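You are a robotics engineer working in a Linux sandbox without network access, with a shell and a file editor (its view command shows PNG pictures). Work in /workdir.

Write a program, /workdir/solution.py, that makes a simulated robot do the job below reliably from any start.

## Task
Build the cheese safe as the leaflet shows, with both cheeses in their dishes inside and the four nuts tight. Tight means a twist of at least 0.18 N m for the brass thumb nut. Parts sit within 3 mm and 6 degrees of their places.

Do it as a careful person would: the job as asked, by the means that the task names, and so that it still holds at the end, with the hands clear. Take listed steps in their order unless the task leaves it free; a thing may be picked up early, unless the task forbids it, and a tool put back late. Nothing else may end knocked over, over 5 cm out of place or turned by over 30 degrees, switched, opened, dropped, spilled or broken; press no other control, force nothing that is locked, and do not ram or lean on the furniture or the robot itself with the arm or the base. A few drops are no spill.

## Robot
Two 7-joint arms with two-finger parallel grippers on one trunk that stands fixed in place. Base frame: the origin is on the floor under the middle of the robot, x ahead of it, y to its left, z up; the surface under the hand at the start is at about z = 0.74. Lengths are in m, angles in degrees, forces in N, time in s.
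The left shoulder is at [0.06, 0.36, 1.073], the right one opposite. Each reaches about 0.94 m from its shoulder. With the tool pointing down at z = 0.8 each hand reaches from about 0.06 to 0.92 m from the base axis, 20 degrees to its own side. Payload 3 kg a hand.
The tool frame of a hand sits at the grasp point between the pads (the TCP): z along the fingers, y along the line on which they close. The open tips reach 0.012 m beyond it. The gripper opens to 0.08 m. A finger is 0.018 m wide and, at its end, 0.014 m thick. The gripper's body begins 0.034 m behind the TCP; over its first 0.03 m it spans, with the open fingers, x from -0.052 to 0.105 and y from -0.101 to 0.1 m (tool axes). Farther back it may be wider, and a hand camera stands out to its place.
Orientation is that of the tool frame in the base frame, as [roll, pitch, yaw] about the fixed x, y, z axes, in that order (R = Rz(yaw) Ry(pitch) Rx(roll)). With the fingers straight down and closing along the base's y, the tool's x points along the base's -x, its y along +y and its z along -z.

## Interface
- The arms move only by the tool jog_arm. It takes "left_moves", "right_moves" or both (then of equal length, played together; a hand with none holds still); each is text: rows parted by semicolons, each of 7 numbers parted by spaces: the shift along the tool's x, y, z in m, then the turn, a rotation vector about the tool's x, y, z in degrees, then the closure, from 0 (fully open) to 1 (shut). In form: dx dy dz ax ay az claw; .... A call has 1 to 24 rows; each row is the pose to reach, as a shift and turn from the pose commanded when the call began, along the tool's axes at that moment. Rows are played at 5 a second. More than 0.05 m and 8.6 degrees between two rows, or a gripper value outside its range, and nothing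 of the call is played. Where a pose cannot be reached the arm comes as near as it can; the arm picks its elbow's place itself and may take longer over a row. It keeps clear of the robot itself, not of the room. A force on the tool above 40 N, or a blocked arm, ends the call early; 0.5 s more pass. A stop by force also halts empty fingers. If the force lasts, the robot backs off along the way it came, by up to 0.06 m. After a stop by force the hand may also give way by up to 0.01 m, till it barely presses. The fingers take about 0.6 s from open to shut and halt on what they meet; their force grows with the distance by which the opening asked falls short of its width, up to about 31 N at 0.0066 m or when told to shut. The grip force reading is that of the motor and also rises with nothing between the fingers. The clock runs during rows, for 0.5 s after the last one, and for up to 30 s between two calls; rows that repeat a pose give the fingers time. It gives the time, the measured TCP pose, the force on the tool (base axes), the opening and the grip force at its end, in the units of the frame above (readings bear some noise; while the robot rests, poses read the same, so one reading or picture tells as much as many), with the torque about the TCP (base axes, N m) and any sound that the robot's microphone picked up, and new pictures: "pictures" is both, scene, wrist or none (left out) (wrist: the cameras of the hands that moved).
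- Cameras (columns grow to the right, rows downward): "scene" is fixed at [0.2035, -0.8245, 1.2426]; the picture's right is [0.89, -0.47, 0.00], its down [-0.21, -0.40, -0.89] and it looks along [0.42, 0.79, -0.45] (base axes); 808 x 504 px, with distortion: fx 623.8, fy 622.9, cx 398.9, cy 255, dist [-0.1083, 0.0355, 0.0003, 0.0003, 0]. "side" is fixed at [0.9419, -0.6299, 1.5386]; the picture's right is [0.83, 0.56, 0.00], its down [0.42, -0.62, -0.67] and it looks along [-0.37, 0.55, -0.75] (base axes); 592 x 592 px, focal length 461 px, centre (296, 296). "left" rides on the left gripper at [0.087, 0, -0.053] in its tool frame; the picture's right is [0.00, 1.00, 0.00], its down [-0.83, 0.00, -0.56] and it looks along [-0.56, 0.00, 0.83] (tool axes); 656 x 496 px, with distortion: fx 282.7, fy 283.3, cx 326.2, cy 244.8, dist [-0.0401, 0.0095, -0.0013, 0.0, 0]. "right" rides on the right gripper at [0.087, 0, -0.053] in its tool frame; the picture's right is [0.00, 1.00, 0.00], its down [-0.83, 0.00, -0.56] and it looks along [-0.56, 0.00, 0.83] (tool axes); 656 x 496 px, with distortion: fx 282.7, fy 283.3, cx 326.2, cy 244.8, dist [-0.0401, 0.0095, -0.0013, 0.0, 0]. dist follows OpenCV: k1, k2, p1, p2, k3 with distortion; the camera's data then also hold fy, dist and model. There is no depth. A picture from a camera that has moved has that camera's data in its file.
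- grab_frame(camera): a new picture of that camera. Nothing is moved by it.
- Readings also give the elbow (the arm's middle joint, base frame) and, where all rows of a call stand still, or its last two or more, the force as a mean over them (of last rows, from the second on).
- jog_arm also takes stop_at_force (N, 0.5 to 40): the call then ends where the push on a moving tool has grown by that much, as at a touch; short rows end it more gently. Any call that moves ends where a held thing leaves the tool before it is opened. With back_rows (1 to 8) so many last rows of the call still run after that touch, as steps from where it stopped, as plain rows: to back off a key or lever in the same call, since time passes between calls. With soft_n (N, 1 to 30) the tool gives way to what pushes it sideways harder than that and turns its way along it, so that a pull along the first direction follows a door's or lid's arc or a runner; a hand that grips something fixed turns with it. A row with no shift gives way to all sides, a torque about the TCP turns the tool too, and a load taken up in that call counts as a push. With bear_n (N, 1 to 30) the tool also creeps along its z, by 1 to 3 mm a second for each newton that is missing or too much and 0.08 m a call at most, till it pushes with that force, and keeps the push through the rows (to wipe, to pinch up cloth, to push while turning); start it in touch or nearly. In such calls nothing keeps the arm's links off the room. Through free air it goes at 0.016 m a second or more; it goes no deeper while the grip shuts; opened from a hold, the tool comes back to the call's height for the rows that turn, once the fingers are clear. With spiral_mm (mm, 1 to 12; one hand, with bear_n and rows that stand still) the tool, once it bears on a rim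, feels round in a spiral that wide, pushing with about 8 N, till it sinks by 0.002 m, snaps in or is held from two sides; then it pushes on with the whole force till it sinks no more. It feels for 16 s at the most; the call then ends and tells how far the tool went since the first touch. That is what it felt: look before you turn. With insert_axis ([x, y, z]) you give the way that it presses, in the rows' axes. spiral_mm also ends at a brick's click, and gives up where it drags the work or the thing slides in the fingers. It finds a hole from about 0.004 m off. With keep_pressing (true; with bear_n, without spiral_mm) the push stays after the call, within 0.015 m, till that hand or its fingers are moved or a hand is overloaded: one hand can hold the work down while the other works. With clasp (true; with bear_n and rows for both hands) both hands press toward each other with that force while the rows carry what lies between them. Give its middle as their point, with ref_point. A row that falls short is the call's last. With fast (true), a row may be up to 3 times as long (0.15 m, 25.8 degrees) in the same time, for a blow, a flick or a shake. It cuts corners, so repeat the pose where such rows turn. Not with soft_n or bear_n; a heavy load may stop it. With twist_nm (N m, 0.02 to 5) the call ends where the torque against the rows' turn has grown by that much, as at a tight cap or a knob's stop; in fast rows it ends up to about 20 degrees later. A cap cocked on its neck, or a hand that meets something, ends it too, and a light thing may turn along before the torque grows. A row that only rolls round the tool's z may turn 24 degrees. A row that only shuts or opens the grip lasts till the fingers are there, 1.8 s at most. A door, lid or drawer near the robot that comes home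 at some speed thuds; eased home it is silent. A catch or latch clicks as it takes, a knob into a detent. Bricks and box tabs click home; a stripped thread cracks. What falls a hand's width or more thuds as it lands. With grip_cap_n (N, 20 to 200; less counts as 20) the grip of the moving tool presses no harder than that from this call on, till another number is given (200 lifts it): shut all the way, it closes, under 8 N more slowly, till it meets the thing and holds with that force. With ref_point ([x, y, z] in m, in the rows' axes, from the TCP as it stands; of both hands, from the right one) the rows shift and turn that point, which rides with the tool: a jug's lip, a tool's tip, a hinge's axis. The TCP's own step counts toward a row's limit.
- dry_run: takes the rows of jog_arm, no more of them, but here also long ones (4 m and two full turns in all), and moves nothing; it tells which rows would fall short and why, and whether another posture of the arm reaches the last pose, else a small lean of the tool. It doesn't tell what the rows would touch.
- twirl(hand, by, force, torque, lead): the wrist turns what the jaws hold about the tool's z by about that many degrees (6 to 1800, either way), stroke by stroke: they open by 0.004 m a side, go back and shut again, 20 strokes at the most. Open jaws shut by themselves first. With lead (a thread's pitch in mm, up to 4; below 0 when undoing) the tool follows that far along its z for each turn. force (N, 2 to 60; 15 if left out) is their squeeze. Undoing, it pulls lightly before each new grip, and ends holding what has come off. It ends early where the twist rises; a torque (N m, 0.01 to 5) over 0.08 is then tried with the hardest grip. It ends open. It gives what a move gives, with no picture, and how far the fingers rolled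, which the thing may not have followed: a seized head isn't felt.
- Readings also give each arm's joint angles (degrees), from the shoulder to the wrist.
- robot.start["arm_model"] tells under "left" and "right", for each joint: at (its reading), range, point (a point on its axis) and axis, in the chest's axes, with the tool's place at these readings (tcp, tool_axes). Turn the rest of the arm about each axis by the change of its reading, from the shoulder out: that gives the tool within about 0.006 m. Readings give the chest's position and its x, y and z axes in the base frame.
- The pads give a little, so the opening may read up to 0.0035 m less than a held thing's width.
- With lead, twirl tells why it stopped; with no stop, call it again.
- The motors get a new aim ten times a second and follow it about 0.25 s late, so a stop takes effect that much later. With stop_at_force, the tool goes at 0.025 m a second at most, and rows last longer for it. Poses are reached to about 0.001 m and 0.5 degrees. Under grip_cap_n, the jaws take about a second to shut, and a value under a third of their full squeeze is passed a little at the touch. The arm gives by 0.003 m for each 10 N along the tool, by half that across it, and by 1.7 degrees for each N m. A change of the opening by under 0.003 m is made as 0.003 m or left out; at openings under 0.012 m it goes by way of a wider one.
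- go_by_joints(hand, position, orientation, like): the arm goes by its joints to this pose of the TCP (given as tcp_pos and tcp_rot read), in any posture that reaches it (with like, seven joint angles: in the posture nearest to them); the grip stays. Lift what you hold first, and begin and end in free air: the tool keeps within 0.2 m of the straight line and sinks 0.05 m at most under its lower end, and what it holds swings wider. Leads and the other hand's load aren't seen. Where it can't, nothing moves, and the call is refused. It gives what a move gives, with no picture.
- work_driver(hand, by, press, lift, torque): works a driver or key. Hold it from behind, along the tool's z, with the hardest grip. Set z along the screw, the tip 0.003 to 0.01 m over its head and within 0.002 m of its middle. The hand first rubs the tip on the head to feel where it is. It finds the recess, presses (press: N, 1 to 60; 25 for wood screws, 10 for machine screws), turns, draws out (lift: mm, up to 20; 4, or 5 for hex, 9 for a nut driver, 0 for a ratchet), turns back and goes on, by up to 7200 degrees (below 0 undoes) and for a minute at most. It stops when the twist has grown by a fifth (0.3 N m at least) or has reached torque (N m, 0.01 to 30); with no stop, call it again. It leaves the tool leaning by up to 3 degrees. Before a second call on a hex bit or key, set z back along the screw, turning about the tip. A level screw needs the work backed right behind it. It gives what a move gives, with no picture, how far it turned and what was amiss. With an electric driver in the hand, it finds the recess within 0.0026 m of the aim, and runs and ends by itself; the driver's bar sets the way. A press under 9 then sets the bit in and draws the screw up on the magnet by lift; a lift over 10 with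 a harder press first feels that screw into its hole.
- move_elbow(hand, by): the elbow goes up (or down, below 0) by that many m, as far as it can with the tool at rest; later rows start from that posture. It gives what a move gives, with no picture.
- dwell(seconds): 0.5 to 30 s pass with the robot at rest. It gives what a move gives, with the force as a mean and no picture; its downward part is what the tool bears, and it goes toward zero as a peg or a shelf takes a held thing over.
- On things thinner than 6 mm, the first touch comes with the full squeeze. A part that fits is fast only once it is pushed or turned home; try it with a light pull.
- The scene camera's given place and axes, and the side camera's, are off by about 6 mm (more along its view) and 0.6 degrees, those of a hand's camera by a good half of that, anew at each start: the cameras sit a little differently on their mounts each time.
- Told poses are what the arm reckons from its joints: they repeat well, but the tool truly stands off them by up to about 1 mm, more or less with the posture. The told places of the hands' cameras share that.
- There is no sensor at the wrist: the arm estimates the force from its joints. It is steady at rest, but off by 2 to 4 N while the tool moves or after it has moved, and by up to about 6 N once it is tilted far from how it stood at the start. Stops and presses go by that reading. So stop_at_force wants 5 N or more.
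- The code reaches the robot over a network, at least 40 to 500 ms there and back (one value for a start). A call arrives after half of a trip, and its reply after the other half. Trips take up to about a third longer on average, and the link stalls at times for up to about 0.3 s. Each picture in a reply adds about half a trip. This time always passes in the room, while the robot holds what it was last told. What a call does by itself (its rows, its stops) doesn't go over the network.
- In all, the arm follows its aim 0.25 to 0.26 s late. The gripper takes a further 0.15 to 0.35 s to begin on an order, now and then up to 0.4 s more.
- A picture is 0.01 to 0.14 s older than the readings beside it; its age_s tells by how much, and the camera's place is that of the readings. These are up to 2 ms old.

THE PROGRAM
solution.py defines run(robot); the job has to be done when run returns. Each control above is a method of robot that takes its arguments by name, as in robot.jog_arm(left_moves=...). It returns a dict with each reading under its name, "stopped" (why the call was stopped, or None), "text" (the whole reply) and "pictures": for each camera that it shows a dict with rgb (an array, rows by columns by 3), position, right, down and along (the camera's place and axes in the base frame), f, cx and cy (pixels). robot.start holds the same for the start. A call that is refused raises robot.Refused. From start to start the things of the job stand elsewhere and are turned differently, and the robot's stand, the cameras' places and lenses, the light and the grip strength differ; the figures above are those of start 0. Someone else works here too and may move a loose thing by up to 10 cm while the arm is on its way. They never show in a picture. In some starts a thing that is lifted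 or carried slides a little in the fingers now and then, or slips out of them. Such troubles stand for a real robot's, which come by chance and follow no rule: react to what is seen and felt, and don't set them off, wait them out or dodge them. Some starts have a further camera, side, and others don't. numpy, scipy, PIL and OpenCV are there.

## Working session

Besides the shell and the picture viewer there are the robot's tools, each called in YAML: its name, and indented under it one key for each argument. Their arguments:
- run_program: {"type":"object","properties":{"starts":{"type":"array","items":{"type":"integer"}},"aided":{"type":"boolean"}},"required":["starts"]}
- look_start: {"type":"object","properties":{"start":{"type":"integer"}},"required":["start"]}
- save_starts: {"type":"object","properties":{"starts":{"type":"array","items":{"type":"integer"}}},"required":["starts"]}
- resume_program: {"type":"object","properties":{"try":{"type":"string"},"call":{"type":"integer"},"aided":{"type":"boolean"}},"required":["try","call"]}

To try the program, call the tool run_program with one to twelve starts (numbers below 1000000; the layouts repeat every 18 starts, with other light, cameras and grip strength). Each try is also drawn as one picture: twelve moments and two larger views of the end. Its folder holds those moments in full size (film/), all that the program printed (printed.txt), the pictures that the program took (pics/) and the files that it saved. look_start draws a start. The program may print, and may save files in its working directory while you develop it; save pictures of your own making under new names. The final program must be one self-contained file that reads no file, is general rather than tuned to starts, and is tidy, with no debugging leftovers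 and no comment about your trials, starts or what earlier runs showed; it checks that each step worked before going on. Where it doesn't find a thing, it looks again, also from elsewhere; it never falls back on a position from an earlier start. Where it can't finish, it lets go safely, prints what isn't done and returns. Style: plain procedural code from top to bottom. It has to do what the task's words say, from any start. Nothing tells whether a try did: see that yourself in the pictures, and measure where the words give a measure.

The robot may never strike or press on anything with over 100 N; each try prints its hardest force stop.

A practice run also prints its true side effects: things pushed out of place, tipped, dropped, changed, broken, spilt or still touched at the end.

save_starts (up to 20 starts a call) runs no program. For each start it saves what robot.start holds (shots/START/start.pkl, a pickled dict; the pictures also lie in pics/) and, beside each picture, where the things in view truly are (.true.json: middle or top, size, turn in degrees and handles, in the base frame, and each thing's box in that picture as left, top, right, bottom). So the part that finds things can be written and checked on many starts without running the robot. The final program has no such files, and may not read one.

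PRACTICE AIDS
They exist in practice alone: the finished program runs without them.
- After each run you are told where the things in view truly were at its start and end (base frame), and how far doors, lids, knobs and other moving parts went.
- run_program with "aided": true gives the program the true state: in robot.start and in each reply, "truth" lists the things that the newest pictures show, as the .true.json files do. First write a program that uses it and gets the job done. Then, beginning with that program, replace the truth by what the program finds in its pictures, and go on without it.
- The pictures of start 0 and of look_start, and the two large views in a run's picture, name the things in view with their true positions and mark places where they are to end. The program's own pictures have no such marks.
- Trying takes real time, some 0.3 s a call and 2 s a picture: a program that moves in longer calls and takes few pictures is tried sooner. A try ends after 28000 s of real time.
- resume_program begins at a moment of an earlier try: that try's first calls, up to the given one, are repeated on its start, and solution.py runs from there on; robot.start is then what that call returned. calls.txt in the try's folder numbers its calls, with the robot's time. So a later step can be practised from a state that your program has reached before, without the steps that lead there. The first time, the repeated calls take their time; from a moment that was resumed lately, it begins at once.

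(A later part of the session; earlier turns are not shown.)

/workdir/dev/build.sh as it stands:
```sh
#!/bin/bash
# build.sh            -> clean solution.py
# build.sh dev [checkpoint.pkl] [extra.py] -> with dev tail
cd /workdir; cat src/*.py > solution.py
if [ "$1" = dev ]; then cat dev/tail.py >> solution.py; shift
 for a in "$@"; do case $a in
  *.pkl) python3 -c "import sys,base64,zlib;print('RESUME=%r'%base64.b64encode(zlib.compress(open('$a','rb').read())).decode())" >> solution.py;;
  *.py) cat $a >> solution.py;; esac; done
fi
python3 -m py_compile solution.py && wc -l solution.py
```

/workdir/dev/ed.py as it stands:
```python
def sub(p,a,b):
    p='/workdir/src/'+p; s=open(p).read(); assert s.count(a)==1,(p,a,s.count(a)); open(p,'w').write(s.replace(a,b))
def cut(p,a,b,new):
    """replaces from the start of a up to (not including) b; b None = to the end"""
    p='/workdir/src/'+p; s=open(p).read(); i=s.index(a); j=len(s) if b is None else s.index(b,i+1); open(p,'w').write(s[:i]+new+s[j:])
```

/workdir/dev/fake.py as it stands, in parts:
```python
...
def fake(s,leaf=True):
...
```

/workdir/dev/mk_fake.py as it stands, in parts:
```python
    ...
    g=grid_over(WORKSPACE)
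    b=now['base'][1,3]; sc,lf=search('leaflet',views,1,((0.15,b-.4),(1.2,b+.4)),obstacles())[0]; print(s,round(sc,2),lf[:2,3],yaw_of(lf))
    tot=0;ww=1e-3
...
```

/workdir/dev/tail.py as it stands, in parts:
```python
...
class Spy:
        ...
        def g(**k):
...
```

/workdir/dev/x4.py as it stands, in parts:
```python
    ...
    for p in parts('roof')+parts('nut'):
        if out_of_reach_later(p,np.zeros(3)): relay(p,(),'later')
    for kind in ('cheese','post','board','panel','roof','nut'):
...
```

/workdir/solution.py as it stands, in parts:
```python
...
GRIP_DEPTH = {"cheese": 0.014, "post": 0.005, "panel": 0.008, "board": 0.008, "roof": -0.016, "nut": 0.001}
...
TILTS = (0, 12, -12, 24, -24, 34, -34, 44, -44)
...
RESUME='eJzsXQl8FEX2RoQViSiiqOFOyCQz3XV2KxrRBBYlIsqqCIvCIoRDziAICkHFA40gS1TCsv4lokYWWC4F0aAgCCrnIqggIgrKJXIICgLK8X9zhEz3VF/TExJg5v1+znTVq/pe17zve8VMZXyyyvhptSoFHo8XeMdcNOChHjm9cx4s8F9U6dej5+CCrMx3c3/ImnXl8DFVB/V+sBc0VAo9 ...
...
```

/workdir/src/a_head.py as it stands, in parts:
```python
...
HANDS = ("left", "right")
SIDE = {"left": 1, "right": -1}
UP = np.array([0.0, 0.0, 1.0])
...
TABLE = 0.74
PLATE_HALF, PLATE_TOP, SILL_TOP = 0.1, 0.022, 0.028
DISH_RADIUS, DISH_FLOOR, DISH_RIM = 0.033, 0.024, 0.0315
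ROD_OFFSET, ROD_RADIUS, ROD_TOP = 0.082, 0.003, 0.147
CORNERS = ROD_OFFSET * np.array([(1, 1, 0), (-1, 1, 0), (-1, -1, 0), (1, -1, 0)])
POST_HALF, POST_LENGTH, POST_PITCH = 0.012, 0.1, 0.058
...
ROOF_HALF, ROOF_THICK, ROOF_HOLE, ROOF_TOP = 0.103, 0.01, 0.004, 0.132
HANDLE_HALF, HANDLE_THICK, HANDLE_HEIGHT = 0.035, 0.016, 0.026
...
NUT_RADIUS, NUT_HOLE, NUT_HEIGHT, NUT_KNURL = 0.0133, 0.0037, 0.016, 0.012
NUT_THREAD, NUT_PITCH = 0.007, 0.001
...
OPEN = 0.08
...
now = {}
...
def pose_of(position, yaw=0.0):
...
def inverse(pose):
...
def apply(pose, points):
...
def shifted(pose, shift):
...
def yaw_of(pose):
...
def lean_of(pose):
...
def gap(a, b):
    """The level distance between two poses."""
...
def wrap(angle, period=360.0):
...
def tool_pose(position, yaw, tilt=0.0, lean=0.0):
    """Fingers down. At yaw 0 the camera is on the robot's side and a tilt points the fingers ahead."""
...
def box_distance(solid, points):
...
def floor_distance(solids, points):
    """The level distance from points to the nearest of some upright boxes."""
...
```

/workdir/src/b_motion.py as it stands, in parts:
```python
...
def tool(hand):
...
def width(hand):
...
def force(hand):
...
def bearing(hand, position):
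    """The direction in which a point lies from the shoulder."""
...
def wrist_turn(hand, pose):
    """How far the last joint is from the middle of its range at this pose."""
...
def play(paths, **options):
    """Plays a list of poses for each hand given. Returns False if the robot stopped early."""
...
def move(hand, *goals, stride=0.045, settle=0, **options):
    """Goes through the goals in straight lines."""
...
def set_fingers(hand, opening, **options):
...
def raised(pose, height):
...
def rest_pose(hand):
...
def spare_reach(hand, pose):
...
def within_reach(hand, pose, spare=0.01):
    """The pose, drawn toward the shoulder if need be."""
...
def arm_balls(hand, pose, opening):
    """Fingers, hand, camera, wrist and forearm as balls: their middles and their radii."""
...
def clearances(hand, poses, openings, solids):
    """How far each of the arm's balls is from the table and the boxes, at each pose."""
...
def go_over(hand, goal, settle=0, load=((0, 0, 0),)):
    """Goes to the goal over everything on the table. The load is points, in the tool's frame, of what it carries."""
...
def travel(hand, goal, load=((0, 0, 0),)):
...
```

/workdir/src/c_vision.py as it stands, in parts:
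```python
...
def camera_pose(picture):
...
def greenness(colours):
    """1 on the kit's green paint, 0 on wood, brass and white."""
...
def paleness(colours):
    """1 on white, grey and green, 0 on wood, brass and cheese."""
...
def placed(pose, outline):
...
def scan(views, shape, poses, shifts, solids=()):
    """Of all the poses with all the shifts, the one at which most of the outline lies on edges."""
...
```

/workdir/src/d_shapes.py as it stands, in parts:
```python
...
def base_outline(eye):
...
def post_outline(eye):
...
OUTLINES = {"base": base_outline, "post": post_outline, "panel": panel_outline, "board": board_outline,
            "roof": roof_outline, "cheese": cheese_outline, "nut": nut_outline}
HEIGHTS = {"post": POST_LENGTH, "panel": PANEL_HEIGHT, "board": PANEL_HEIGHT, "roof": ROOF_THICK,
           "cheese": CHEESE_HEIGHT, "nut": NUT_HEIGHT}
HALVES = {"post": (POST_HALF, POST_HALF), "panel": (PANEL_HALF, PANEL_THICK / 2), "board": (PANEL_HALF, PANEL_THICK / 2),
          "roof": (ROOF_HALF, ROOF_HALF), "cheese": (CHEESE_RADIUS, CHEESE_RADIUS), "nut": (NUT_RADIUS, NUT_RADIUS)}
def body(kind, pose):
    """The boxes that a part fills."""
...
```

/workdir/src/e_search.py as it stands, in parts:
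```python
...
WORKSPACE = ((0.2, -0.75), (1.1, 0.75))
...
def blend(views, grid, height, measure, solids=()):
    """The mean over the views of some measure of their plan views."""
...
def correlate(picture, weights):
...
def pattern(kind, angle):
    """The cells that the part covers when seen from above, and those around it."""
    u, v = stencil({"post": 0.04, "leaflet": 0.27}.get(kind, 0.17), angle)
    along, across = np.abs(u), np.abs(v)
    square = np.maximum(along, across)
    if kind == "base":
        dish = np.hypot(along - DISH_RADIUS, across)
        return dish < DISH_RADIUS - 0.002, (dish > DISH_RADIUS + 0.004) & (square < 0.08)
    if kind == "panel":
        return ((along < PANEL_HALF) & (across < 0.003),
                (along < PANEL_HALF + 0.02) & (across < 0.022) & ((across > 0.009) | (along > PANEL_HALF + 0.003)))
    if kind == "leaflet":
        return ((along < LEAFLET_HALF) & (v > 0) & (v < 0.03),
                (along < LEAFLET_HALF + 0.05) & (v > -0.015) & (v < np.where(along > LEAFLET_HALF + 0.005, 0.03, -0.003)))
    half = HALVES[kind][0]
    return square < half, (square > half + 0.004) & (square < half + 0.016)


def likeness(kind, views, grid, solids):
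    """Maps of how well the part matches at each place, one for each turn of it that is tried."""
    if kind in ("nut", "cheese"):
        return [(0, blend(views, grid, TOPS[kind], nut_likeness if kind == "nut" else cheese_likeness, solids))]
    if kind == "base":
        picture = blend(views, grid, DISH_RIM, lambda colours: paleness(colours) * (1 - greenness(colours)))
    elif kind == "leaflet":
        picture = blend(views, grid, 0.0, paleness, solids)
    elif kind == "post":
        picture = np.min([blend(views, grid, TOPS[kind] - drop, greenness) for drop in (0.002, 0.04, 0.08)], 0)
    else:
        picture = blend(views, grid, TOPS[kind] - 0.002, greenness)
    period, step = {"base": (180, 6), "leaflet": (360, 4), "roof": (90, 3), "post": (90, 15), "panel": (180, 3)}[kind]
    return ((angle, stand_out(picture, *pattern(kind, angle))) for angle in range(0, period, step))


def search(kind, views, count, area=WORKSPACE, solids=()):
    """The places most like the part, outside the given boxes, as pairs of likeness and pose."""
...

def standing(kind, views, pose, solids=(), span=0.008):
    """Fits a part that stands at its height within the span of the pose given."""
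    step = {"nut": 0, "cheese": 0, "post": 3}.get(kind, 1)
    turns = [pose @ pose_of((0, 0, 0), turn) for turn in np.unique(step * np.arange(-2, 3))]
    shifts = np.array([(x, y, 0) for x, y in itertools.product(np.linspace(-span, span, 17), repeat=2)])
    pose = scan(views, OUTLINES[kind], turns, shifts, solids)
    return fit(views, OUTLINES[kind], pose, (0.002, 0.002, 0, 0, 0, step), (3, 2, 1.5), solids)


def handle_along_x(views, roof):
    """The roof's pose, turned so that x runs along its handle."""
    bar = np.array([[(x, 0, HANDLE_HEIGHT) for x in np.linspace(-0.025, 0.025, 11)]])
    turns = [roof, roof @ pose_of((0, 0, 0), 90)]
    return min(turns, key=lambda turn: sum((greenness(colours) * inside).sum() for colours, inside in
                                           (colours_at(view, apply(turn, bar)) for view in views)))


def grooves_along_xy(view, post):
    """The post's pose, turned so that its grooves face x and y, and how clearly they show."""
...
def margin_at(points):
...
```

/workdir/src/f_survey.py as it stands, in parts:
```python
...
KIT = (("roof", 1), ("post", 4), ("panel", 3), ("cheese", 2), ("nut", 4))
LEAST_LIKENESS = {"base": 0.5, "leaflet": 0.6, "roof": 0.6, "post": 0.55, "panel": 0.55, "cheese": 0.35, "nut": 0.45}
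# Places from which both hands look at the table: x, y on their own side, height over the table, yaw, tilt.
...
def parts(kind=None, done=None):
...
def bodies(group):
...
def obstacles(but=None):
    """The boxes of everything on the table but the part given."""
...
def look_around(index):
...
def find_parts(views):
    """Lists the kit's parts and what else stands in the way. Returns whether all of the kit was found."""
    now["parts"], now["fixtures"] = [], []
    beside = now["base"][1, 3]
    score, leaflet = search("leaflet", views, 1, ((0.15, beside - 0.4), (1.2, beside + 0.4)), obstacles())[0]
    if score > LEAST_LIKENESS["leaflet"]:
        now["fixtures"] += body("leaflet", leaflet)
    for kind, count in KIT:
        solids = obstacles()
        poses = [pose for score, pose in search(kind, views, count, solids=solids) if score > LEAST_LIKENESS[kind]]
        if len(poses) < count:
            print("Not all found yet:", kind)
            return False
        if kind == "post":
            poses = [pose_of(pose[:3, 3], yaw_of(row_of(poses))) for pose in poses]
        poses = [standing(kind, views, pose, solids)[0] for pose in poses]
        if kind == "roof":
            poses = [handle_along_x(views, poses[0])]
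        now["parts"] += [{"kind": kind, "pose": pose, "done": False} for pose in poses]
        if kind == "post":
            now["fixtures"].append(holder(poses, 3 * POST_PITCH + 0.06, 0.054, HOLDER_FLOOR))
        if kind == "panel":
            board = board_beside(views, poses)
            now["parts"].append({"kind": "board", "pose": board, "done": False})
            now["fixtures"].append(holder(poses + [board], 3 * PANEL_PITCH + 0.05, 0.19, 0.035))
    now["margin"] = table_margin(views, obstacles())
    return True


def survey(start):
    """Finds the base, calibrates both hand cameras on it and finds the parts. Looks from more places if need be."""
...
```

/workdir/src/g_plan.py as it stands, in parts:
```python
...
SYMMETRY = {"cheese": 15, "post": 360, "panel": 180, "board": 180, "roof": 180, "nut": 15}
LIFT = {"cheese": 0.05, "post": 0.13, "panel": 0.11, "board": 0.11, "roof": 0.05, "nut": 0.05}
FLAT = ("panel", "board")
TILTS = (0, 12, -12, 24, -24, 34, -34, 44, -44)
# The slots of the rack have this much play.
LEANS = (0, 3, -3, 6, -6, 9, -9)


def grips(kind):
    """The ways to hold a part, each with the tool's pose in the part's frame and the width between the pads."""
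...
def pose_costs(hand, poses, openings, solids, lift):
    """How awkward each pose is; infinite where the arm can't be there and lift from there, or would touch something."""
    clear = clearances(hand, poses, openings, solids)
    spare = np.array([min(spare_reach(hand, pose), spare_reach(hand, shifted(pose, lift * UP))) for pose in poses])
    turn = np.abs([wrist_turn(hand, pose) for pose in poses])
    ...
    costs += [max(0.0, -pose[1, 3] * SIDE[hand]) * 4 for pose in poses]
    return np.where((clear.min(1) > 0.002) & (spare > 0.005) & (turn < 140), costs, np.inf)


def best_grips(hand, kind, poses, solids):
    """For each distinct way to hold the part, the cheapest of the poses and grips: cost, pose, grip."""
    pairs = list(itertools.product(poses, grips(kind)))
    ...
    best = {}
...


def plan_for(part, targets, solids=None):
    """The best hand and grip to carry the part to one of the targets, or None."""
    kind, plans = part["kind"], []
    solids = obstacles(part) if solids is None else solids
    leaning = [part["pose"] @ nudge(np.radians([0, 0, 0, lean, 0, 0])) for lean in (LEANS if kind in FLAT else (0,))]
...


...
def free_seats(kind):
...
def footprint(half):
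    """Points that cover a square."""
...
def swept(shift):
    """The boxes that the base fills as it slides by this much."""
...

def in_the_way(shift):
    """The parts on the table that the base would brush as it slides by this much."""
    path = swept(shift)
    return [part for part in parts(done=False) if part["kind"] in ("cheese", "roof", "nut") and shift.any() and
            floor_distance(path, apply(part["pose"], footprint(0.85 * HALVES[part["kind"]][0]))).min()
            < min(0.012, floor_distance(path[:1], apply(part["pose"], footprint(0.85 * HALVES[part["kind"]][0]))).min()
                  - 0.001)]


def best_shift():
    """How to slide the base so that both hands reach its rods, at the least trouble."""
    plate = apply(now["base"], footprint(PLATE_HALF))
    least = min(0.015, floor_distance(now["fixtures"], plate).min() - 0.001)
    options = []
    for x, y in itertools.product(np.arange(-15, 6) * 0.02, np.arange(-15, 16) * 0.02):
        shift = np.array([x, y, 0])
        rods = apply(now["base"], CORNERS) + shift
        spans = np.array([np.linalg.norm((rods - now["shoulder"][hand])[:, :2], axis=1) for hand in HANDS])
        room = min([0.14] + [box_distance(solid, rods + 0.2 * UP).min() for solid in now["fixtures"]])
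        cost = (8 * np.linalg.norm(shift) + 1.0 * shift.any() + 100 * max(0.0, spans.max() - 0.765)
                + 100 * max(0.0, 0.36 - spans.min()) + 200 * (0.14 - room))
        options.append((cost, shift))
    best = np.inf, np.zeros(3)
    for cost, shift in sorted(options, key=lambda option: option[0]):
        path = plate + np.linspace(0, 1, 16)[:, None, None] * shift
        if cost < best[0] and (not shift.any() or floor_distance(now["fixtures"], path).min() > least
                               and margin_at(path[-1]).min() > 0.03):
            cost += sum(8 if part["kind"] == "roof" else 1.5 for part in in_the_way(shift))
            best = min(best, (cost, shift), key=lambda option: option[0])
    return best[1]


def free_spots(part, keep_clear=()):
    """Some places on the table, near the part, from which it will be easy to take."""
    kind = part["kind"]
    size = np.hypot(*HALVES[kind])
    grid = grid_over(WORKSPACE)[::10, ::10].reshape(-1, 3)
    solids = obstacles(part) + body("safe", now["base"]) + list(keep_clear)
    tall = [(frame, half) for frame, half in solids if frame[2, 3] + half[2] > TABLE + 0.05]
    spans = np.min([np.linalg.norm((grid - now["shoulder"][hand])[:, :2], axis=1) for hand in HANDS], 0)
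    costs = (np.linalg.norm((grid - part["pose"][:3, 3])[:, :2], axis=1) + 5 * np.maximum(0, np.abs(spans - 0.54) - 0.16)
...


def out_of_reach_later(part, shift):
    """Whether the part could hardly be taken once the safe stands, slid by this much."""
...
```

```bash
cd /workdir && cat > /tmp/ed2.py <<'E'
exec(open('/workdir/dev/ed.py').read())
cut('e_search.py','    if kind == "base":\n        picture = blend','    elif kind == "post":\n        picture','''    if kind == "leaflet":
        paper, wood = (blend(views, grid, 0.0, measure, solids) for measure in (paleness, woodness))
        patterns = ((angle, *pattern(kind, angle)) for angle in range(0, 360, 4))
        return ((angle, correlate(paper, inside / inside.sum()) * correlate(wood, around / around.sum()))
                for angle, inside, around in patterns)
    if kind == "base":
        picture = blend(views, grid, DISH_RIM, lambda colours: paleness(colours) * (1 - greenness(colours)))
''')
sub('e_search.py','"leaflet": (360, 4), ','')
sub('f_survey.py','''    beside = now["base"][1, 3]
    score, leaflet = search("leaflet", views, 1, ((0.15, beside - 0.4), (1.2, beside + 0.4)), obstacles())[0]''','''    beside = now["base"][1, 3]
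    score, leaflet = search("leaflet", views, 1, ((0.2, beside - 0.45), (1.15, beside + 0.45)), obstacles())[0]''')
sub('f_survey.py','"leaflet": 0.6','"leaflet": 0.35')
E
python3 /tmp/ed2.py; sed -i 's/((0.15,b-.4),(1.2,b+.4))/((0.2,b-.45),(1.15,b+.45))/' dev/mk_fake.py; python3 dev/mk_fake.py | cut -c1-32 | paste - - -
cat > dev/x8.py <<'E'
exec(open('/workdir/dev/fake.py').read())
for s in (0,3,4,15,17):
    fake(s); shift=best_shift(); now['base']=shifted(now['base'],shift)
    for p in parts('nut'):
        if plan_for(p,free_spots(p)): continue
        print(s,p['pose'][:3,3],now['base'][:2,3])
        for h in HANDS:
            G=grips('nut'); P=[p['pose']@g['pose'] for g in G]; sol=obstacles(p)
            cl=clearances(h,P,[g['opening'] for g in G],sol); sp=np.array([spare_reach(h,q) for q in P]); tu=np.abs([wrist_turn(h,q) for q in P])
            idx=[i for i in np.argsort(-cl.min(1)) if sp[i]>.005 and tu[i]<160][:3]
            print('  ',h,[(G[i]['tilt'],int(tu[i]),round(sp[i],3),round(cl[i].min(),3),int(cl[i].argmin())) for i in idx])
E
python3 dev/x8.py
```

```text
0 0.61 [0.96  0.027] -91.9999999	1 0.67 [0.42  0.123] 88.0	2 0.83 [0.832 0.01 ] -84.0000000
3 0.59 [ 0.908 -0.093] -87.99999	4 0.54 [ 0.94  -0.023] -87.99999	5 0.67 [0.858 0.032] -87.9999999
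6 0.54 [0.948 0.277] -87.9999999	7 0.71 [0.838 0.004] -91.9999999	8 0.67 [ 0.832 -0.085] -91.99999
9 0.71 [0.858 0.07 ] -91.9999999	10 0.72 [ 0.952 -0.054] -87.9999	11 0.7 [0.856 0.019] -91.9999999
12 0.65 [0.898 0.058] -87.999999	13 0.5 [0.844 0.029] -91.9999999	14 0.71 [ 0.83 -0.04] -87.999999
15 0.78 [ 0.898 -0.021] -91.9999	16 0.72 [ 0.858 -0.018] -91.9999	17 0.68 [ 0.89  -0.134] -91.9999
0 [0.848 0.021 0.756] [0.588 0.021]
   left [(34, 78, np.float64(0.012), np.float64(-0.01), 30), (-34, 101, np.float64(0.012), np.float64(-0.01), 30), (24, 33, np.float64(0.006), np.float64(-0.016), 30)]
   right [(44, 15, np.float64(0.007), np.float64(-0.028), 30), (-44, 104, np.float64(0.006), np.float64(-0.039), 30), (44, 75, np.float64(0.006), np.float64(-0.039), 30)]
3 [0.858 0.016 0.756] [ 0.548 -0.065]
   left [(34, 22, np.float64(0.007), np.float64(-0.014), 33), (-34, 157, np.float64(0.007), np.float64(-0.014), 33), (-44, 157, np.float64(0.016), np.float64(-0.018), 33)]
   right [(-44, 138, np.float64(0.007), np.float64(-0.024), 33), (44, 41, np.float64(0.007), np.float64(-0.024), 33), (44, 56, np.float64(0.006), np.float64(-0.031), 33)]
4 [0.581 0.039 0.756] [ 0.623 -0.013]
   left [(-44, 62, np.float64(0.196), np.float64(-0.015), 0), (-44, 2, np.float64(0.064), np.float64(-0.015), 0), (-44, 12, np.float64(0.041), np.float64(-0.015), 0)]
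   right [(-44, 138, np.float64(0.216), np.float64(-0.015), 0), (-44, 146, np.float64(0.141), np.float64(-0.015), 0), (-44, 101, np.float64(0.039), np.float64(-0.015), 0)]
15 [0.861 0.053 0.756] [ 0.495 -0.011]
   left [(-24, 148, np.float64(0.006), np.float64(0.003), 33), (-24, 133, np.float64(0.007), np.float64(-0.003), 33), (24, 46, np.float64(0.007), np.float64(-0.003), 33)]
   right []
17 [0.812 0.049 0.756] [ 0.565 -0.038]
   left [(-12, 89, np.float64(0.011), np.float64(0.0), 6), (12, 90, np.float64(0.011), np.float64(0.0), 22), (12, 30, np.float64(0.021), np.float64(-0.0), 31)]
   right [(24, 35, np.float64(0.008), np.float64(-0.006), 33), (-24, 144, np.float64(0.008), np.float64(-0.006), 33), (-24, 114, np.float64(0.005), np.float64(-0.006), 7)]
```

```bash
cd /workdir && cat > /tmp/ed3.py <<'E'
exec(open('/workdir/dev/ed.py').read())
sub('g_plan.py','(turn < 140)','(turn < 150)')
cut('g_plan.py','def in_the_way','def free_spots','''def in_the_way(shift):
    """The parts on the table that the base would brush as it slides by this much."""
    path, brushed = swept(shift), []
    for part in parts("cheese", False) + parts("roof", False) + parts("nut", False):
        points = apply(part["pose"], footprint(HALVES[part["kind"]][0]))
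        if floor_distance(path, points).min() < min(0.008, floor_distance(path[:1], points).min() - 0.001):
            brushed.append(part)
    return brushed


def ways_to_take(part):
    """The costs of taking the part once the racks are empty, with the middles and radii of the arm's balls."""
    ways = []
    for hand in HANDS:
        for cost, pose, grip in grips_at(hand, part["kind"], [part["pose"]], now["fixtures"]):
            ways.append((cost, *arm_balls(hand, pose @ grip["pose"], grip["opening"])))
    return [np.array(values) for values in zip(*ways)]


def trouble_beside(base, ways):
    """The least cost among these ways that the finished safe leaves open."""
    if not ways:
        return HOPELESS
    costs, middles, radii = ways
    clear = (box_distance(body("safe", base)[0], middles) - radii).min(1)
    return min(HOPELESS, np.where(clear > 0.008, costs, np.inf).min())


def best_shift():
    """How to slide the base so that both hands reach its rods and the parts around it, at the least trouble."""
    plate = apply(now["base"], footprint(PLATE_HALF))
    least = min(0.015, floor_distance(now["fixtures"], plate).min() - 0.001)
    late = [(part, ways_to_take(part)) for part in parts("roof", False) + parts("nut", False)]
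    best_cost, best = np.inf, np.zeros(3)
    for shift in 0.02 * np.array(list(itertools.product(range(-15, 6), range(-15, 16), [0]))):
        base = shifted(now["base"], shift)
        rods = apply(base, CORNERS)
        spans = np.array([np.linalg.norm((rods - now["shoulder"][hand])[:, :2], axis=1) for hand in HANDS])
        room = min([0.14] + [box_distance(solid, rods + 0.2 * UP).min() for solid in now["fixtures"]])
        cost = (8 * np.linalg.norm(shift) + 1.5 * shift.any() + 100 * max(0.0, spans.max() - 0.765)
                + 100 * max(0.0, 0.36 - spans.min()) + 200 * (0.14 - room))
        path = plate + np.linspace(0, 1, 16)[:, None, None] * shift
        if cost > best_cost or shift.any() and (floor_distance(now["fixtures"], path).min() < least
                                                or margin_at(path[-1]).min() < 0.03):
            continue
        brushed = in_the_way(shift)
        cost += sum(10 if part["kind"] == "roof" else 2 for part in brushed)
        cost += sum(0.5 if any(part is other for other in brushed) else 0.5 * trouble_beside(base, ways)
                    for part, ways in late)
        if cost < best_cost:
            best_cost, best = cost, shift
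    return best


''')
cut('g_plan.py','def out_of_reach_later',None,'')
cut('g_plan.py','def best_grips','def plan_for','''def grips_at(hand, kind, poses, solids):
    """The grips that the hand can use on a part at any of the poses: cost, pose, grip."""
    pairs = list(itertools.product(poses, grips(kind)))
    costs = pose_costs(hand, [pose @ grip["pose"] for pose, grip in pairs], [grip["opening"] for _, grip in pairs],
                       solids, LIFT[kind])
    return [(cost + grip["cost"] + (lean_of(pose) / 3) ** 2, pose, grip)
            for cost, (pose, grip) in zip(costs, pairs) if np.isfinite(cost)]


def best_grips(hand, kind, poses, solids):
    """The cheapest of these for each distinct way to hold the part."""
    ways = sorted(grips_at(hand, kind, poses, solids), key=lambda way: -way[0])
    return {(way[2]["yaw"] % SYMMETRY[kind], way[2]["tilt"], way[2]["offset"]): way for way in ways}


''')
sub('g_plan.py','LEANS = (0, 3, -3, 6, -6, 9, -9)\n','LEANS = (0, 3, -3, 6, -6, 9, -9)\nHOPELESS = 20\n')
sub('g_plan.py','def plan_for(part, targets, solids=None):','def plan_for(part, targets):')
sub('g_plan.py','solids = obstacles(part) if solids is None else solids','solids = obstacles(part)')
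sub('g_plan.py','TILTS = (0, 12, -12, 24, -24, 34, -34, 44, -44)','TILTS = (0, 12, -12, 21, -21, 28, -28, 35, -35, 42, -42)')
E
python3 /tmp/ed3.py; sed -i "s/out_of_reach_later(p,np.zeros(3))/trouble_beside(now['base'],ways_to_take(p))==HOPELESS/" dev/x4.py; python3 dev/x4.py | sed 's/po:[lr]\/[0-9] //g; s/pa:[lr]\/[0-9] //g'
```

```text
0 shift -0.20 -0.04 -> 0.45 -0.02 ch:r/1 ch:r/1 bo:l21oL3/10 ro:r/0 nu:r/2 nu:r/2 nu:r21/5 nu:l28/6 4.4
1 shift -0.10 -0.04 -> 0.59 0.02 [way nut 3 0.35] ch:l/1 ch:l12/3 bo:r/2 ro:l/1 nu:r/2 nu:l/2 nu:l/2 nu:l/2 4.4
2 shift 0.00 0.00 -> 0.61 0.04 ch:r/1 ch:r/1 bo:l/1 ro:r/1 nu:r/2 nu:r/2 nu:r/3 nu:r/3 4.8
3 shift -0.24 -0.04 -> 0.45 -0.11 [way cheese 1 0.20] ch:l/1 ch:r/1 bo:lL3/3 ro:r/0 nu:r/2 nu:r/2 nu:r/2 nu:l-35/9 4.7
4 shift -0.12 -0.08 -> 0.62 -0.01 [way nut 3 0.18] ch:r/1 ch:r/1 bo:l/2 ro:r21/5 nu:r12/4 nu:l/2 nu:r12/5 nu:r/2 5.1
5 shift -0.14 0.02 -> 0.55 0.06 [way nut 4 0.21] ch:r/1 ch:r/1 bo:l/2 ro:r/1 nu:r/2 nu:r/2 nu:l/2 nu:r/3 5.6
6 shift -0.20 -0.14 -> 0.52 0.08 [way cheese 1 0.20] [way nut 5 0.41] ch:r/1 ch:r/1 bo:l/2 ro:r/1 nu:r/2 nu:r/2 nu:l/3 nu:l/2 5.9
7 shift -0.06 0.00 -> 0.50 0.10 ch:r/1 ch:r/1 bo:l/1 ro:r/1 nu:r/2 nu:r/2 nu:r/3 nu:l12/4 5.3
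8 shift 0.00 0.00 -> 0.41 0.04 ch:r/1 ch:l/1 bo:l/1 ro:r/0 nu:r/2 nu:r/2 nu:r/3 nu:r/3 5.4
9 shift -0.08 -0.04 -> 0.56 0.07 [way cheese 1 0.13] ch:l/1 ch:r/1 bo:l/1 ro:r/1 nu:r/3 nu:r/2 nu:l12/5 nu:l/2 5.8
10 shift -0.06 0.02 -> 0.62 0.00 ch:r/1 ch:r/1 bo:l-21L6/10 ro:r/0 nu:r/2 nu:r/2 nu:r12/4 nu:r28/7 4.4
11 shift 0.00 0.00 -> 0.49 0.02 ch:r/1 ch:l-12/3 bo:l/1 ro:r/0 nu:r/2 nu:r/2 nu:l/2 nu:r/2 5.2
12 shift -0.06 -0.02 -> 0.53 0.08 ch:r/1 ch:r/1 bo:l/1 ro:r/1 nu:r/2 nu:r/2 nu:r/3 nu:l12/4 5.1
13 shift -0.10 0.00 -> 0.51 -0.04 [way cheese 1 0.09] ch:r/1 ch:r/1 bo:l/2 ro:r/0 nu:r/2 nu:r/2 nu:l12/4 nu:r/2 5.4
14 shift -0.10 0.02 -> 0.58 -0.02 [way nut 3 0.16] ch:r/1 ch:r/1 bo:l/2 ro:r/1 nu:r/2 nu:r/2 nu:r/2 nu:l/2 5.2
15 shift -0.04 -0.04 -> 0.46 -0.05 ch:r/1 ch:r/1 bo:l/2 ro:r/0 nu:r/2 nu:r/2 nu:r/2 nu:l28/7 4.5
16 shift 0.00 0.00 -> 0.44 -0.09 ch:r/1 ch:r/1 bo:l/2 ro:r/0 nu:r/2 nu:r12/5 nu:r/2 nu:r12/4 4.8
17 shift -0.12 0.02 -> 0.55 -0.06 [way cheese 1 0.17] ch:r/1 ch:r/1 bo:l/2 ro:r/0 nu:r/2 nu:r/2 nu:r/2 nu:l12/5 5.3
```

```bash
cd /workdir && cat > src/h_handle.py <<'E'
# ---------------------------------------------------------------- keeping track of the safe

def safe_outline(eye):
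    """The base and the posts on it."""
    outlines = [base_outline(eye)]
    for part in parts("post", True):
        seat = inverse(now["base"]) @ part["pose"]
        outlines.append(placed(seat, post_outline(apply(inverse(seat), eye))))
    return np.vstack(outlines)


def move_safe(motion):
    for part in parts(done=True):
        part["pose"] = motion @ part["pose"]
    now["base"] = motion @ now["base"]


def cores(group):
    """The parts' boxes, shrunk so that they don't hide their own outlines."""
    return [(frame, half - 0.0025) for frame, half in bodies(group)]


def find_safe(view, solids=()):
    """Measures the safe near where it was last seen. Returns whether it is there."""
    roofs = parts("roof", True)
    shape, before = (roof_outline, roofs[0]["pose"]) if roofs else (safe_outline, now["base"])
    solids = cores(parts("nut" if roofs else None, True)) + list(solids)
    level = pose_of((*before[:2, 3], TABLE + ROOF_TOP * len(roofs)), yaw_of(before))
    pose, share = fit([view], shape, scan_near([view], shape, level, 0.008, 1, solids), (0.002, 0.002, 0.001, 0, 0, 1),
                      (3, 2, 1.5), solids)
    if share < 0.4:
        return False
    move_safe(pose @ inverse(before))
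    if roofs:
        now["base"] = fit([view], tips_outline, now["base"], (0.0007, 0.0007, 0, 0, 0, 0.3), (3, 2, 1.5), solids)[0]
    return True


def over_safe(hand, goal, height):
    """The tool at this height, turned as at the goal, where its camera sees all of the safe."""
    pose = raised(goal, height)
    eye, aim = apply(pose, now["mount"][hand][:3, 3]), pose[:3, :3] @ (-0.38, 0, 0.92)
    seen = eye + aim * (TABLE + 0.06 - eye[2]) / aim[2]
    return within_reach(hand, shifted(pose, (now["base"][:3, 3] - seen) * (1, 1, 0)))


def upright(pose):
    """The tool's pose with its fingers turned straight down."""
    return tool_pose(pose[:3, 3], np.degrees(np.arctan2(-pose[0, 1], pose[1, 1])))


def inspect(hand, pose):
    """Takes the empty hand over the safe, turned as at the pose, and returns what its camera sees."""
    goal = over_safe(hand, upright(pose), TABLE + 0.27)
    now["opening"][hand] = OPEN
    if gap(tool(hand), now["base"]) < 0.15:
        move(hand, raised(tool(hand), TABLE + 0.21), goal, settle=1)
    else:
        travel(hand, goal)
    return look(hand)


# ---------------------------------------------------------------- taking a part

HOVER = 0.05
TOUCH = 8.0


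def lower(hand, goal, contacts=()):
    """Goes straight down to the goal, slowly around the heights over it at which a touch may come."""
    path, height = [], tool(hand)[2, 3] - goal[2, 3]
    while height > 0 or not path:
        slow = any(-0.006 < height - contact < 0.008 for contact in contacts)
        height = max(0.0, height - (0.002 if slow else 0.005))
        path.append(shifted(goal, height * UP))
    return play({hand: path}, stop_at_force=TOUCH)


def holding(hand, across):
    return abs(width(hand) - across + 0.001) < 0.003


def let_go(hand, opening):
    set_fingers(hand, opening)
    move(hand, within_reach(hand, shifted(tool(hand), 0.03 * UP), 0.003), stride=0.015)


def find_again(part, hand):
    """Looks for a part that has left its place, first from over that place and then from the lookouts."""
    kind, centre, views = part["kind"], part["pose"][:3, 3], []
    now["opening"][hand] = OPEN
    for turn in (0, -80):
        goal = tool_pose((*centre[:2], TABLE + 0.32), bearing(hand, centre) + turn * SIDE[hand])
        travel(hand, within_reach(hand, goal))
        views.append(look(hand))
    area = centre[:2] - 0.32, centre[:2] + 0.32
    for index in range(2):
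        for score, pose in search("panel" if kind == "board" else kind, views, 2, area, obstacles(part)):
            pose, share = standing(kind, views, pose, obstacles(part))
            if score > LEAST_LIKENESS.get(kind, 9) and share > 0.4:
                part["pose"] = handle_along_x(views, pose) if kind == "roof" else pose
                return True
        views, area = views + look_around(index), WORKSPACE
    return False


def viewpoint(hand, part, pick):
    """Where the hand stops to look before it takes the part. A panel shows best from a little aside."""
    aside = pick[:3, 1] * np.sign(pick[:3, 1] @ (now["shoulder"][hand] - pick[:3, 3]))
    return within_reach(hand, shifted(pick, HOVER * UP + 0.025 * aside * (part["kind"] in FLAT)), 0.003)


def take(part, targets):
    """Picks the part up for one of the places that targets() lists. Returns the plan for it, or None."""
    kind = part["kind"]
    for _ in range(8):
        plan = plan_for(part, targets())
        if plan is None:
            return None
        hand, grip, before = plan["hand"], plan["grip"], part["pose"]
        if kind == "roof" and parts("post", True):
            find_safe(inspect(hand, plan["target"] @ grip["pose"]))
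        plan["seat"] = min(targets(), key=lambda target: gap(target, plan["target"]))
        plan["seat"] = inverse(now["base"]) @ plan["seat"] @ pose_of(
            (0, 0, 0), 15 * round((yaw_of(plan["target"]) - yaw_of(plan["seat"])) / 15))
        now["opening"][hand] = OPEN
        travel(hand, viewpoint(hand, part, before @ plan["pick"]))
        view = look(hand)
        pose, share = standing(kind, [view], before, obstacles(part), 0.003 if kind == "board" else 0.008)
        if share < (0.35 if kind == "board" else 0.5):
            if not find_again(part, hand):
                return None
            continue
        part["pose"] = grooves_along_xy(view, pose)[0] if kind == "post" else pose
        if abs(wrap(yaw_of(part["pose"]) - yaw_of(before))) > 20:
            continue
        goal = part["pose"] @ plan["pick"]
        now["opening"][hand] = grip["opening"]
        if move(hand, shifted(goal, 0.025 * UP), settle=2) and lower(hand, goal):
            set_fingers(hand, 0.0, grip_cap_n=20 if kind == "cheese" else 200)
            if (holding(hand, grip["width"]) and move(hand, shifted(goal, 0.03 * UP), stride=0.01)
                    and move(hand, shifted(goal, LIFT[kind] * UP))):
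                return plan
        let_go(hand, grip["opening"])
    return None


# ---------------------------------------------------------------- putting a part in its place

# The heights at which the parts first meet the safe as they come down.
ENTRY = {"cheese": DISH_RIM, "post": ROD_TOP, "panel": PLATE_TOP + POST_LENGTH, "board": PLATE_TOP + POST_LENGTH,
         "roof": ROD_TOP, "nut": ROD_TOP}


def load_of(kind, held):
    """Points around the held part's underside, in the tool's frame."""
    return apply(held, footprint(0.02) / 0.02 * (*HALVES[kind], 0) - HEIGHTS[kind] * UP)


def in_hand(view, kind, held):
    """The pose of the held part in the tool's frame. It may have slid between the pads."""
    def outline(eye):
        return placed(held, OUTLINES[kind](apply(inverse(held), eye)))

    turn = 0 if kind in ("nut", "cheese") else 0.5
    pose, share = fit([view], outline, view["tool"], (0.002, 0.0005, 0.002, turn, 2, turn), (8, 4, 2, 1.5))
    return inverse(view["tool"]) @ pose @ held


def insert(hand, goal, entry, feel):
    """Lowers the held part to its seat. With feel, the hand searches around where the part comes down on a rim."""
    for _ in range(3):
        lower(hand, shifted(goal, -0.001 * UP), (entry, 0.004))
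        if tool(hand)[2, 3] - goal[2, 3] < 0.003:
            return True
        if not feel:
            break
        play({hand: [tool(hand)] * 2}, bear_n=8, spiral_mm=4, insert_axis=(-tool(hand)[2, :3]).tolist())
        goal = shifted(goal, (tool(hand) - goal)[:3, 3] * (1, 1, 0))
    return False


def put(part, plan):
    """Brings the held part to its seat and lets go there. Returns False if it left the hand or won't go in."""
    kind, hand, seat = part["kind"], plan["hand"], plan["seat"]
    bottom = seat[2, 3] - HEIGHTS[kind]
    for attempt in range(4):
        goal = now["base"] @ seat @ inverse(plan["held"])
        high = goal[2, 3] + max(ROD_TOP, ROOF_TOP + HANDLE_HEIGHT * (kind == "nut")) - bottom + 0.025
        watch = raised(goal, high) if kind == "roof" else over_safe(hand, goal, max(high, TABLE + 0.26 * (kind == "nut")))
        if attempt:
            arrived = move(hand, raised(tool(hand), high), watch, stride=0.02, settle=1)
        else:
            arrived = travel(hand, watch, load_of(kind, plan["held"]))
        if arrived:
            view = look(hand)
            plan["held"] = in_hand(view, kind, plan["held"])
            if kind != "roof" and not find_safe(view, body(kind, tool(hand) @ plan["held"])):
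                continue
            goal = now["base"] @ seat @ inverse(plan["held"])
            entry = ENTRY[kind] - bottom
            if (move(hand, raised(goal, high), shifted(goal, (entry + 0.012) * UP), settle=1)
                    and insert(hand, goal, entry, attempt > 0 and kind != "cheese")
                    and holding(hand, plan["grip"]["width"])):
                let_go(hand, plan["grip"]["opening"])
                part["pose"] = now["base"] @ seat
                return True
        play({hand: [tool(hand)] * 2})
        if not holding(hand, plan["grip"]["width"]):
            break
    part["pose"] = tool(hand) @ plan["held"]
    return False


def sits(part, hand):
    """Looks whether the part is in its seat."""
    kind, seat = part["kind"], inverse(now["base"]) @ part["pose"]
    view = inspect(hand, tool(hand))
    if kind != "roof":
        find_safe(view, cores([part]))
    turn = 0 if kind in ("cheese", "nut") else 2
    pose, share = fit([view], OUTLINES[kind], now["base"] @ seat, (0.002, 0.002, 0.002, 0, 0, turn), (6, 3, 2, 1.5),
                      cores(parts(done=True)))
    part["pose"] = pose if kind == "roof" else now["base"] @ seat
    return share > 0.3 and np.linalg.norm((pose - now["base"] @ seat)[:3, 3]) < 0.004


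def fit_part(part):
    """Takes a part to a free seat. Returns whether it sits there."""
    plan = take(part, lambda: free_seats(part["kind"]))
    if plan is None:
        return False
    if not put(part, plan):
        if not holding(plan["hand"], plan["grip"]["width"]):
            find_again(part, plan["hand"])
        return False
    sits(part, plan["hand"])
    part["done"] = True
    return True


# ---------------------------------------------------------------- making room

def set_aside(part, keep_clear=()):
    """Moves a part to a free place on the table."""
    spots = free_spots(part, keep_clear)
    plan = take(part, lambda: spots)
    if plan is None:
        return False
    hand, goal = plan["hand"], plan["target"] @ inverse(plan["held"])
    if travel(hand, shifted(goal, 0.02 * UP), load_of(part["kind"], plan["held"])):
        lower(hand, shifted(goal, -0.001 * UP), (0.002,))
    part["pose"] = plan["target"]
    let_go(hand, plan["grip"]["opening"])
    return True


def slide_base(shift):
    """Slides the base by the rims of its dishes, where these meet."""
    pinches = [tool_pose((0, 0, DISH_RIM + 0.007 + 0.002 * (tilt != 0)), yaw, tilt)
               for yaw in (90, 270) for tilt in TILTS[:5]]
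    options = []
    for hand in HANDS:
        poses = [now["base"] @ pinch for pinch in pinches]
        costs = (pose_costs(hand, poses, [0.03] * len(poses), obstacles(), 0.1) + [lean_of(pose) / 5 for pose in poses]
                 + pose_costs(hand, [shifted(pose, shift) for pose in poses], [0.03] * len(poses),
                              now["fixtures"] + bodies(parts()), 0.1))
        options += [(cost, hand, pinch) for cost, pinch in zip(costs, pinches)]
    cost, hand, pinch = min(options, key=lambda option: option[0])
    if not np.isfinite(cost) or not find_safe(inspect(hand, now["base"] @ pinch)):
        return False
    goal = now["base"] @ pinch
    now["opening"][hand] = 0.03
    if move(hand, within_reach(hand, raised(goal, TABLE + 0.2)), shifted(goal, 0.025 * UP), settle=1) and lower(hand, goal):
        set_fingers(hand, 0.0, grip_cap_n=200)
        if holding(hand, 0.01):
            move(hand, shifted(goal, shift), stride=0.01, stop_at_force=25)
            move_safe(pose_of((tool(hand) - goal)[:3, 3] * (1, 1, 0)))
    let_go(hand, 0.03)
    return find_safe(inspect(hand, tool(hand)))


def arrange():
    """Brings the base within easy reach of both hands, and moves parts that are in its way or would be shut in."""
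    for _ in range(3):
        shift = best_shift()
        if not shift.any():
            break
        if all(set_aside(part, swept(shift)) for part in in_the_way(shift)):
            start = now["base"]
            slide_base(shift)
            if gap(now["base"], shifted(start, shift)) < 0.015:
                break
    for part in parts("roof") + parts("nut"):
        if trouble_beside(now["base"], ways_to_take(part)) == HOPELESS:
            set_aside(part)


# ---------------------------------------------------------------- tightening a nut

TWIST = 0.3


def tighten(nut):
    """Screws down a nut that sits on its rod. Returns whether it is down and tight."""
    options = [(hand, tool_pose(nut["pose"][:3, 3], bearing(hand, nut["pose"][:3, 3]) + (turn - 45) * SIDE[hand]))
               for hand in HANDS for turn in (0,)]
    hand, pose = min(options, key=lambda option: gap(tool(option[0]), nut["pose"])
                     + (spare_reach(option[0], shifted(option[1], 0.05 * UP)) < 0.005))
    if gap(tool(hand), now["base"]) > 0.15:
        find_safe(inspect(hand, pose))
    corner = min(apply(now["base"], CORNERS), key=lambda point: np.linalg.norm((point - nut["pose"][:3, 3])[:2]))
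    goal = shifted(pose, corner + (ROOF_TOP + NUT_HEIGHT + NUT_THREAD - GRIP_DEPTH["nut"]) * UP - pose[:3, 3])
    now["opening"][hand] = 0.045
    if not (move(hand, shifted(goal, 0.04 * UP), shifted(goal, 0.02 * UP), settle=1) and lower(hand, goal)):
        let_go(hand, 0.045)
        return False
    for _ in range(6):
        now["reply"] = now["robot"].twirl(hand=hand, by=1800, lead=1000 * NUT_PITCH, torque=TWIST, force=30)
        if now["reply"]["stopped"]:
            break
    tight = bool(now["reply"]["stopped"])
    let_go(hand, 0.045)
    nut["pose"] = shifted(nut["pose"], -NUT_THREAD * UP)
    nut["done"] = False
    down = sits(nut, hand)
    nut["done"] = True
    return tight and down


E
cat > src/z_run.py <<'E'
# ---------------------------------------------------------------- the job

STEPS = ("cheese", "post", "board", "panel", "roof", "nut")


def begin(robot):
    start = robot.start
    now.update(robot=robot, reply=start, opening={hand: OPEN for hand in HANDS}, parts=[], fixtures=[])
    now["balance"] = {hand: np.ones(3, np.float32) for hand in HANDS}
    now["shoulder"] = {hand: np.add(start["arm_model"][hand]["point"][0], start["chest position"]) for hand in HANDS}
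    now["mount"] = {hand: inverse(tool(hand)) @ camera_pose(start["pictures"][hand]) for hand in HANDS}


def build():
    for kind in STEPS:
        for part in parts(kind, False):
            if not fit_part(part):
                return False
            if kind == "nut":
                tighten(part)
    return True


def run(robot):
    begin(robot)
    if survey(robot.start):
        arrange()
        print("done" if build() else "not done")
    for hand in HANDS:
        go_over(hand, rest_pose(hand))
E
cat > /tmp/ed4.py <<'E'
exec(open('/workdir/dev/ed.py').read())
cut('e_search.py','def standing','def handle_along_x','''def scan_near(views, shape, pose, span, step, solids):
    """The best match within the span of the pose, and within two steps of its turn."""
    turns = [pose @ pose_of((0, 0, 0), turn) for turn in np.unique(step * np.arange(-2, 3))]
    shifts = np.array([(x, y, 0) for x, y in itertools.product(np.linspace(-span, span, 17), repeat=2)])
    return scan(views, shape, turns, shifts, solids)


def standing(kind, views, pose, solids=(), span=0.008):
    """Fits a part that stands at its height within the span of the pose given."""
    step = {"nut": 0, "cheese": 0, "post": 3}.get(kind, 1)
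    pose = scan_near(views, OUTLINES[kind], pose, span, step, solids)
    return fit(views, OUTLINES[kind], pose, (0.002, 0.002, 0, 0, 0, step), (3, 2, 1.5), solids)


''')
E
python3 /tmp/ed4.py
cat > dev/tail.py <<'E'


# ===== dev tail =====
import pickle, copy, sys, time as _time
np.set_printoptions(precision=1, suppress=True, linewidth=200)
DEV = {'n': 0, 'views': 0, 'grasp': (0, None)}
def say(*a): print('[%d]' % DEV['n'], *a, file=DEV.setdefault('log', None) or DEV.__setitem__('log', open('log.txt', 'w', buffering=1)) or DEV['log'])
def event(*a): say('EVENT', *a); DEV.setdefault('events', []).append('[%d] ' % DEV['n'] + ' '.join(map(str, a)))
class Spy:
    def __init__(s, r): s._r = r; s.start = r.start; s.Refused = r.Refused
    def __getattr__(s, name):
        f = getattr(s._r, name)
        def g(**k):
            DEV['n'] += 1
            r = f(**k)
            if r.get('truth'): DEV['truth'] = r['truth']
            if 'grip_cap_n' in k: DEV['grasp'] = (r['time'], DEV.get('kind'))
            st = r.get('stopped')
            if st:
                if 'left the tool' in st or 'left the' in st: event('SLIP', DEV['grasp'][1], '%.1fs' % (r['time'] - DEV['grasp'][0]), [np.array(r[h + '_tcp_pos']) * 1e3 for h in HANDS if h + '_moves' in k]); say(st)
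                elif 'as much as was asked' in st or 'twist' in st: say(name, 'stop:', st[:70], {q: r[q] for q in ('fingers rolled',) if q in r})
                else: event(name, 'STOPPED', st[:150])
            extra = [l for l in r['text'].split('\n') if not l.startswith(('time', 'left_', 'right_', 'chest', 'stops so', 'stopped', 'truth'))]
            if extra and name != 'grab_frame': say(name, extra[:4].__repr__()[:300])
            return r
        return g
def state():
    return copy.deepcopy({k: v for k, v in now.items() if k not in ('robot', 'reply', 'margin')})
_look = look
def look(name):
    v = _look(name); DEV['views'] += 1
    d = dict(v); d['rgb'] = v['rgb'].astype(np.float16); d['now'] = state(); d['call'] = DEV['n']; d['truth'] = DEV.get('truth')
    f = sys._getframe(1)
    if f.f_code.co_name == 'inspect': f = f.f_back
    d['caller'] = f.f_code.co_name; L = f.f_locals
    d['locals'] = copy.deepcopy({k: L[k] for k in ('kind', 'held', 'seat', 'part', 'plan') if k in L})
    pickle.dump(d, open('v%03d.pkl' % DEV['n'], 'wb'))
    return v
_fit = fit
def fit(views, shape, pose, doubt, *a, **k):
    p, q = _fit(views, shape, pose, doubt, *a, **k)
    if len(views) == 1 or k.get('calibrate'):
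        d = inverse(pose) @ p
        say('   fit %s/%s share %.2f d %s rot %s at %s' % (sys._getframe(1).f_code.co_name, getattr(shape, '__name__', ''), q, d[:3, 3] * 1e3, Rotation.from_matrix(d[:3, :3]).as_rotvec(degrees=True), p[:3, 3] * 1e3))
    return p, q
def checkpoint(label=''):
    d = state(); d['margin'] = now.get('margin'); d['n'] = DEV['n']
    if d['margin'] is not None: d['margin'] = d['margin'].astype(np.float16)
    pickle.dump(d, open('cp%03d.pkl' % DEV['n'], 'wb')); say('CHECKPOINT %s t=%.0f' % (label, now['reply']['time']))
def watch(name, before=None, after=None):
    f = globals().get(name)
    if f is None: return
    def g(*a, **k):
        if before: before(*a, **k)
        r = f(*a, **k)
        if after: after(r, *a, **k)
        return r
    g.__name__ = name; globals()[name] = g
def _b(part, *a, **k): DEV['kind'] = part['kind']; checkpoint(sys._getframe(1).f_locals['name'] + ' ' + part['kind'])
for _n in ('fit_part', 'set_aside', 'tighten'): watch(_n, _b, lambda r, part, *a, _n=_n, **k: r or event(_n, part['kind'], 'FAILED'))
watch('arrange', lambda: checkpoint('arrange'))
watch('slide_base', lambda s: (DEV.update(kind='base'), say('slide', s * 1e3)), lambda r, s: r or event('slide failed'))
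watch('take', None, lambda p, *a: p and say('  plan', p['hand'], p['grip']['yaw'], p['grip']['tilt'], p['grip']['offset'], round(p['cost'], 1), 'w', width(p['hand'])))
watch('find_again', lambda part, *a: event('find_again', part['kind'], part['pose'][:3, 3] * 1e3), lambda r, part, *a: event('  ->', r, part['pose'][:3, 3] * 1e3, [(t['name'][-6:], t['centre'], t['tilt']) for t in DEV.get('truth') or [] if t['tilt'] > 8]))
watch('insert', None, lambda r, hand, goal, *a: (say if r else event)('  insert', DEV['kind'], r, (tool(hand) - goal)[:3, 3] * 1e3, force(hand)))
watch('sits', None, lambda r, part, *a: r or event('not sits', part['kind']))
watch('find_safe', None, lambda r, *a: r or event('safe not found'))
watch('grooves_along_xy', None, lambda r, *a: say('  grooves %.2f' % r[1]))
def restore(robot, d):
    DEV['n'] = d.pop('n'); now.update(d); now['robot'] = robot; now['reply'] = robot.start
def resumed(robot):
    print(build())
    for hand in HANDS: go_over(hand, rest_pose(hand))
_run = run
def run(robot):
    robot = Spy(robot); t0 = _time.process_time()
    try:
        if 'RESUME' in globals():
            import base64, zlib
            restore(robot, pickle.loads(zlib.decompress(base64.b64decode(RESUME)))); resumed(robot)
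        else:
            _run(robot)
    finally:
        print('\n'.join(DEV.get('events', [])[:14]))
        print('END t=%.0f calls %d views %d cpu %.0f' % (now['reply']['time'], DEV['n'], DEV['views'], _time.process_time() - t0))
E
dev/build.sh dev
```

```text
1555 solution.py
```

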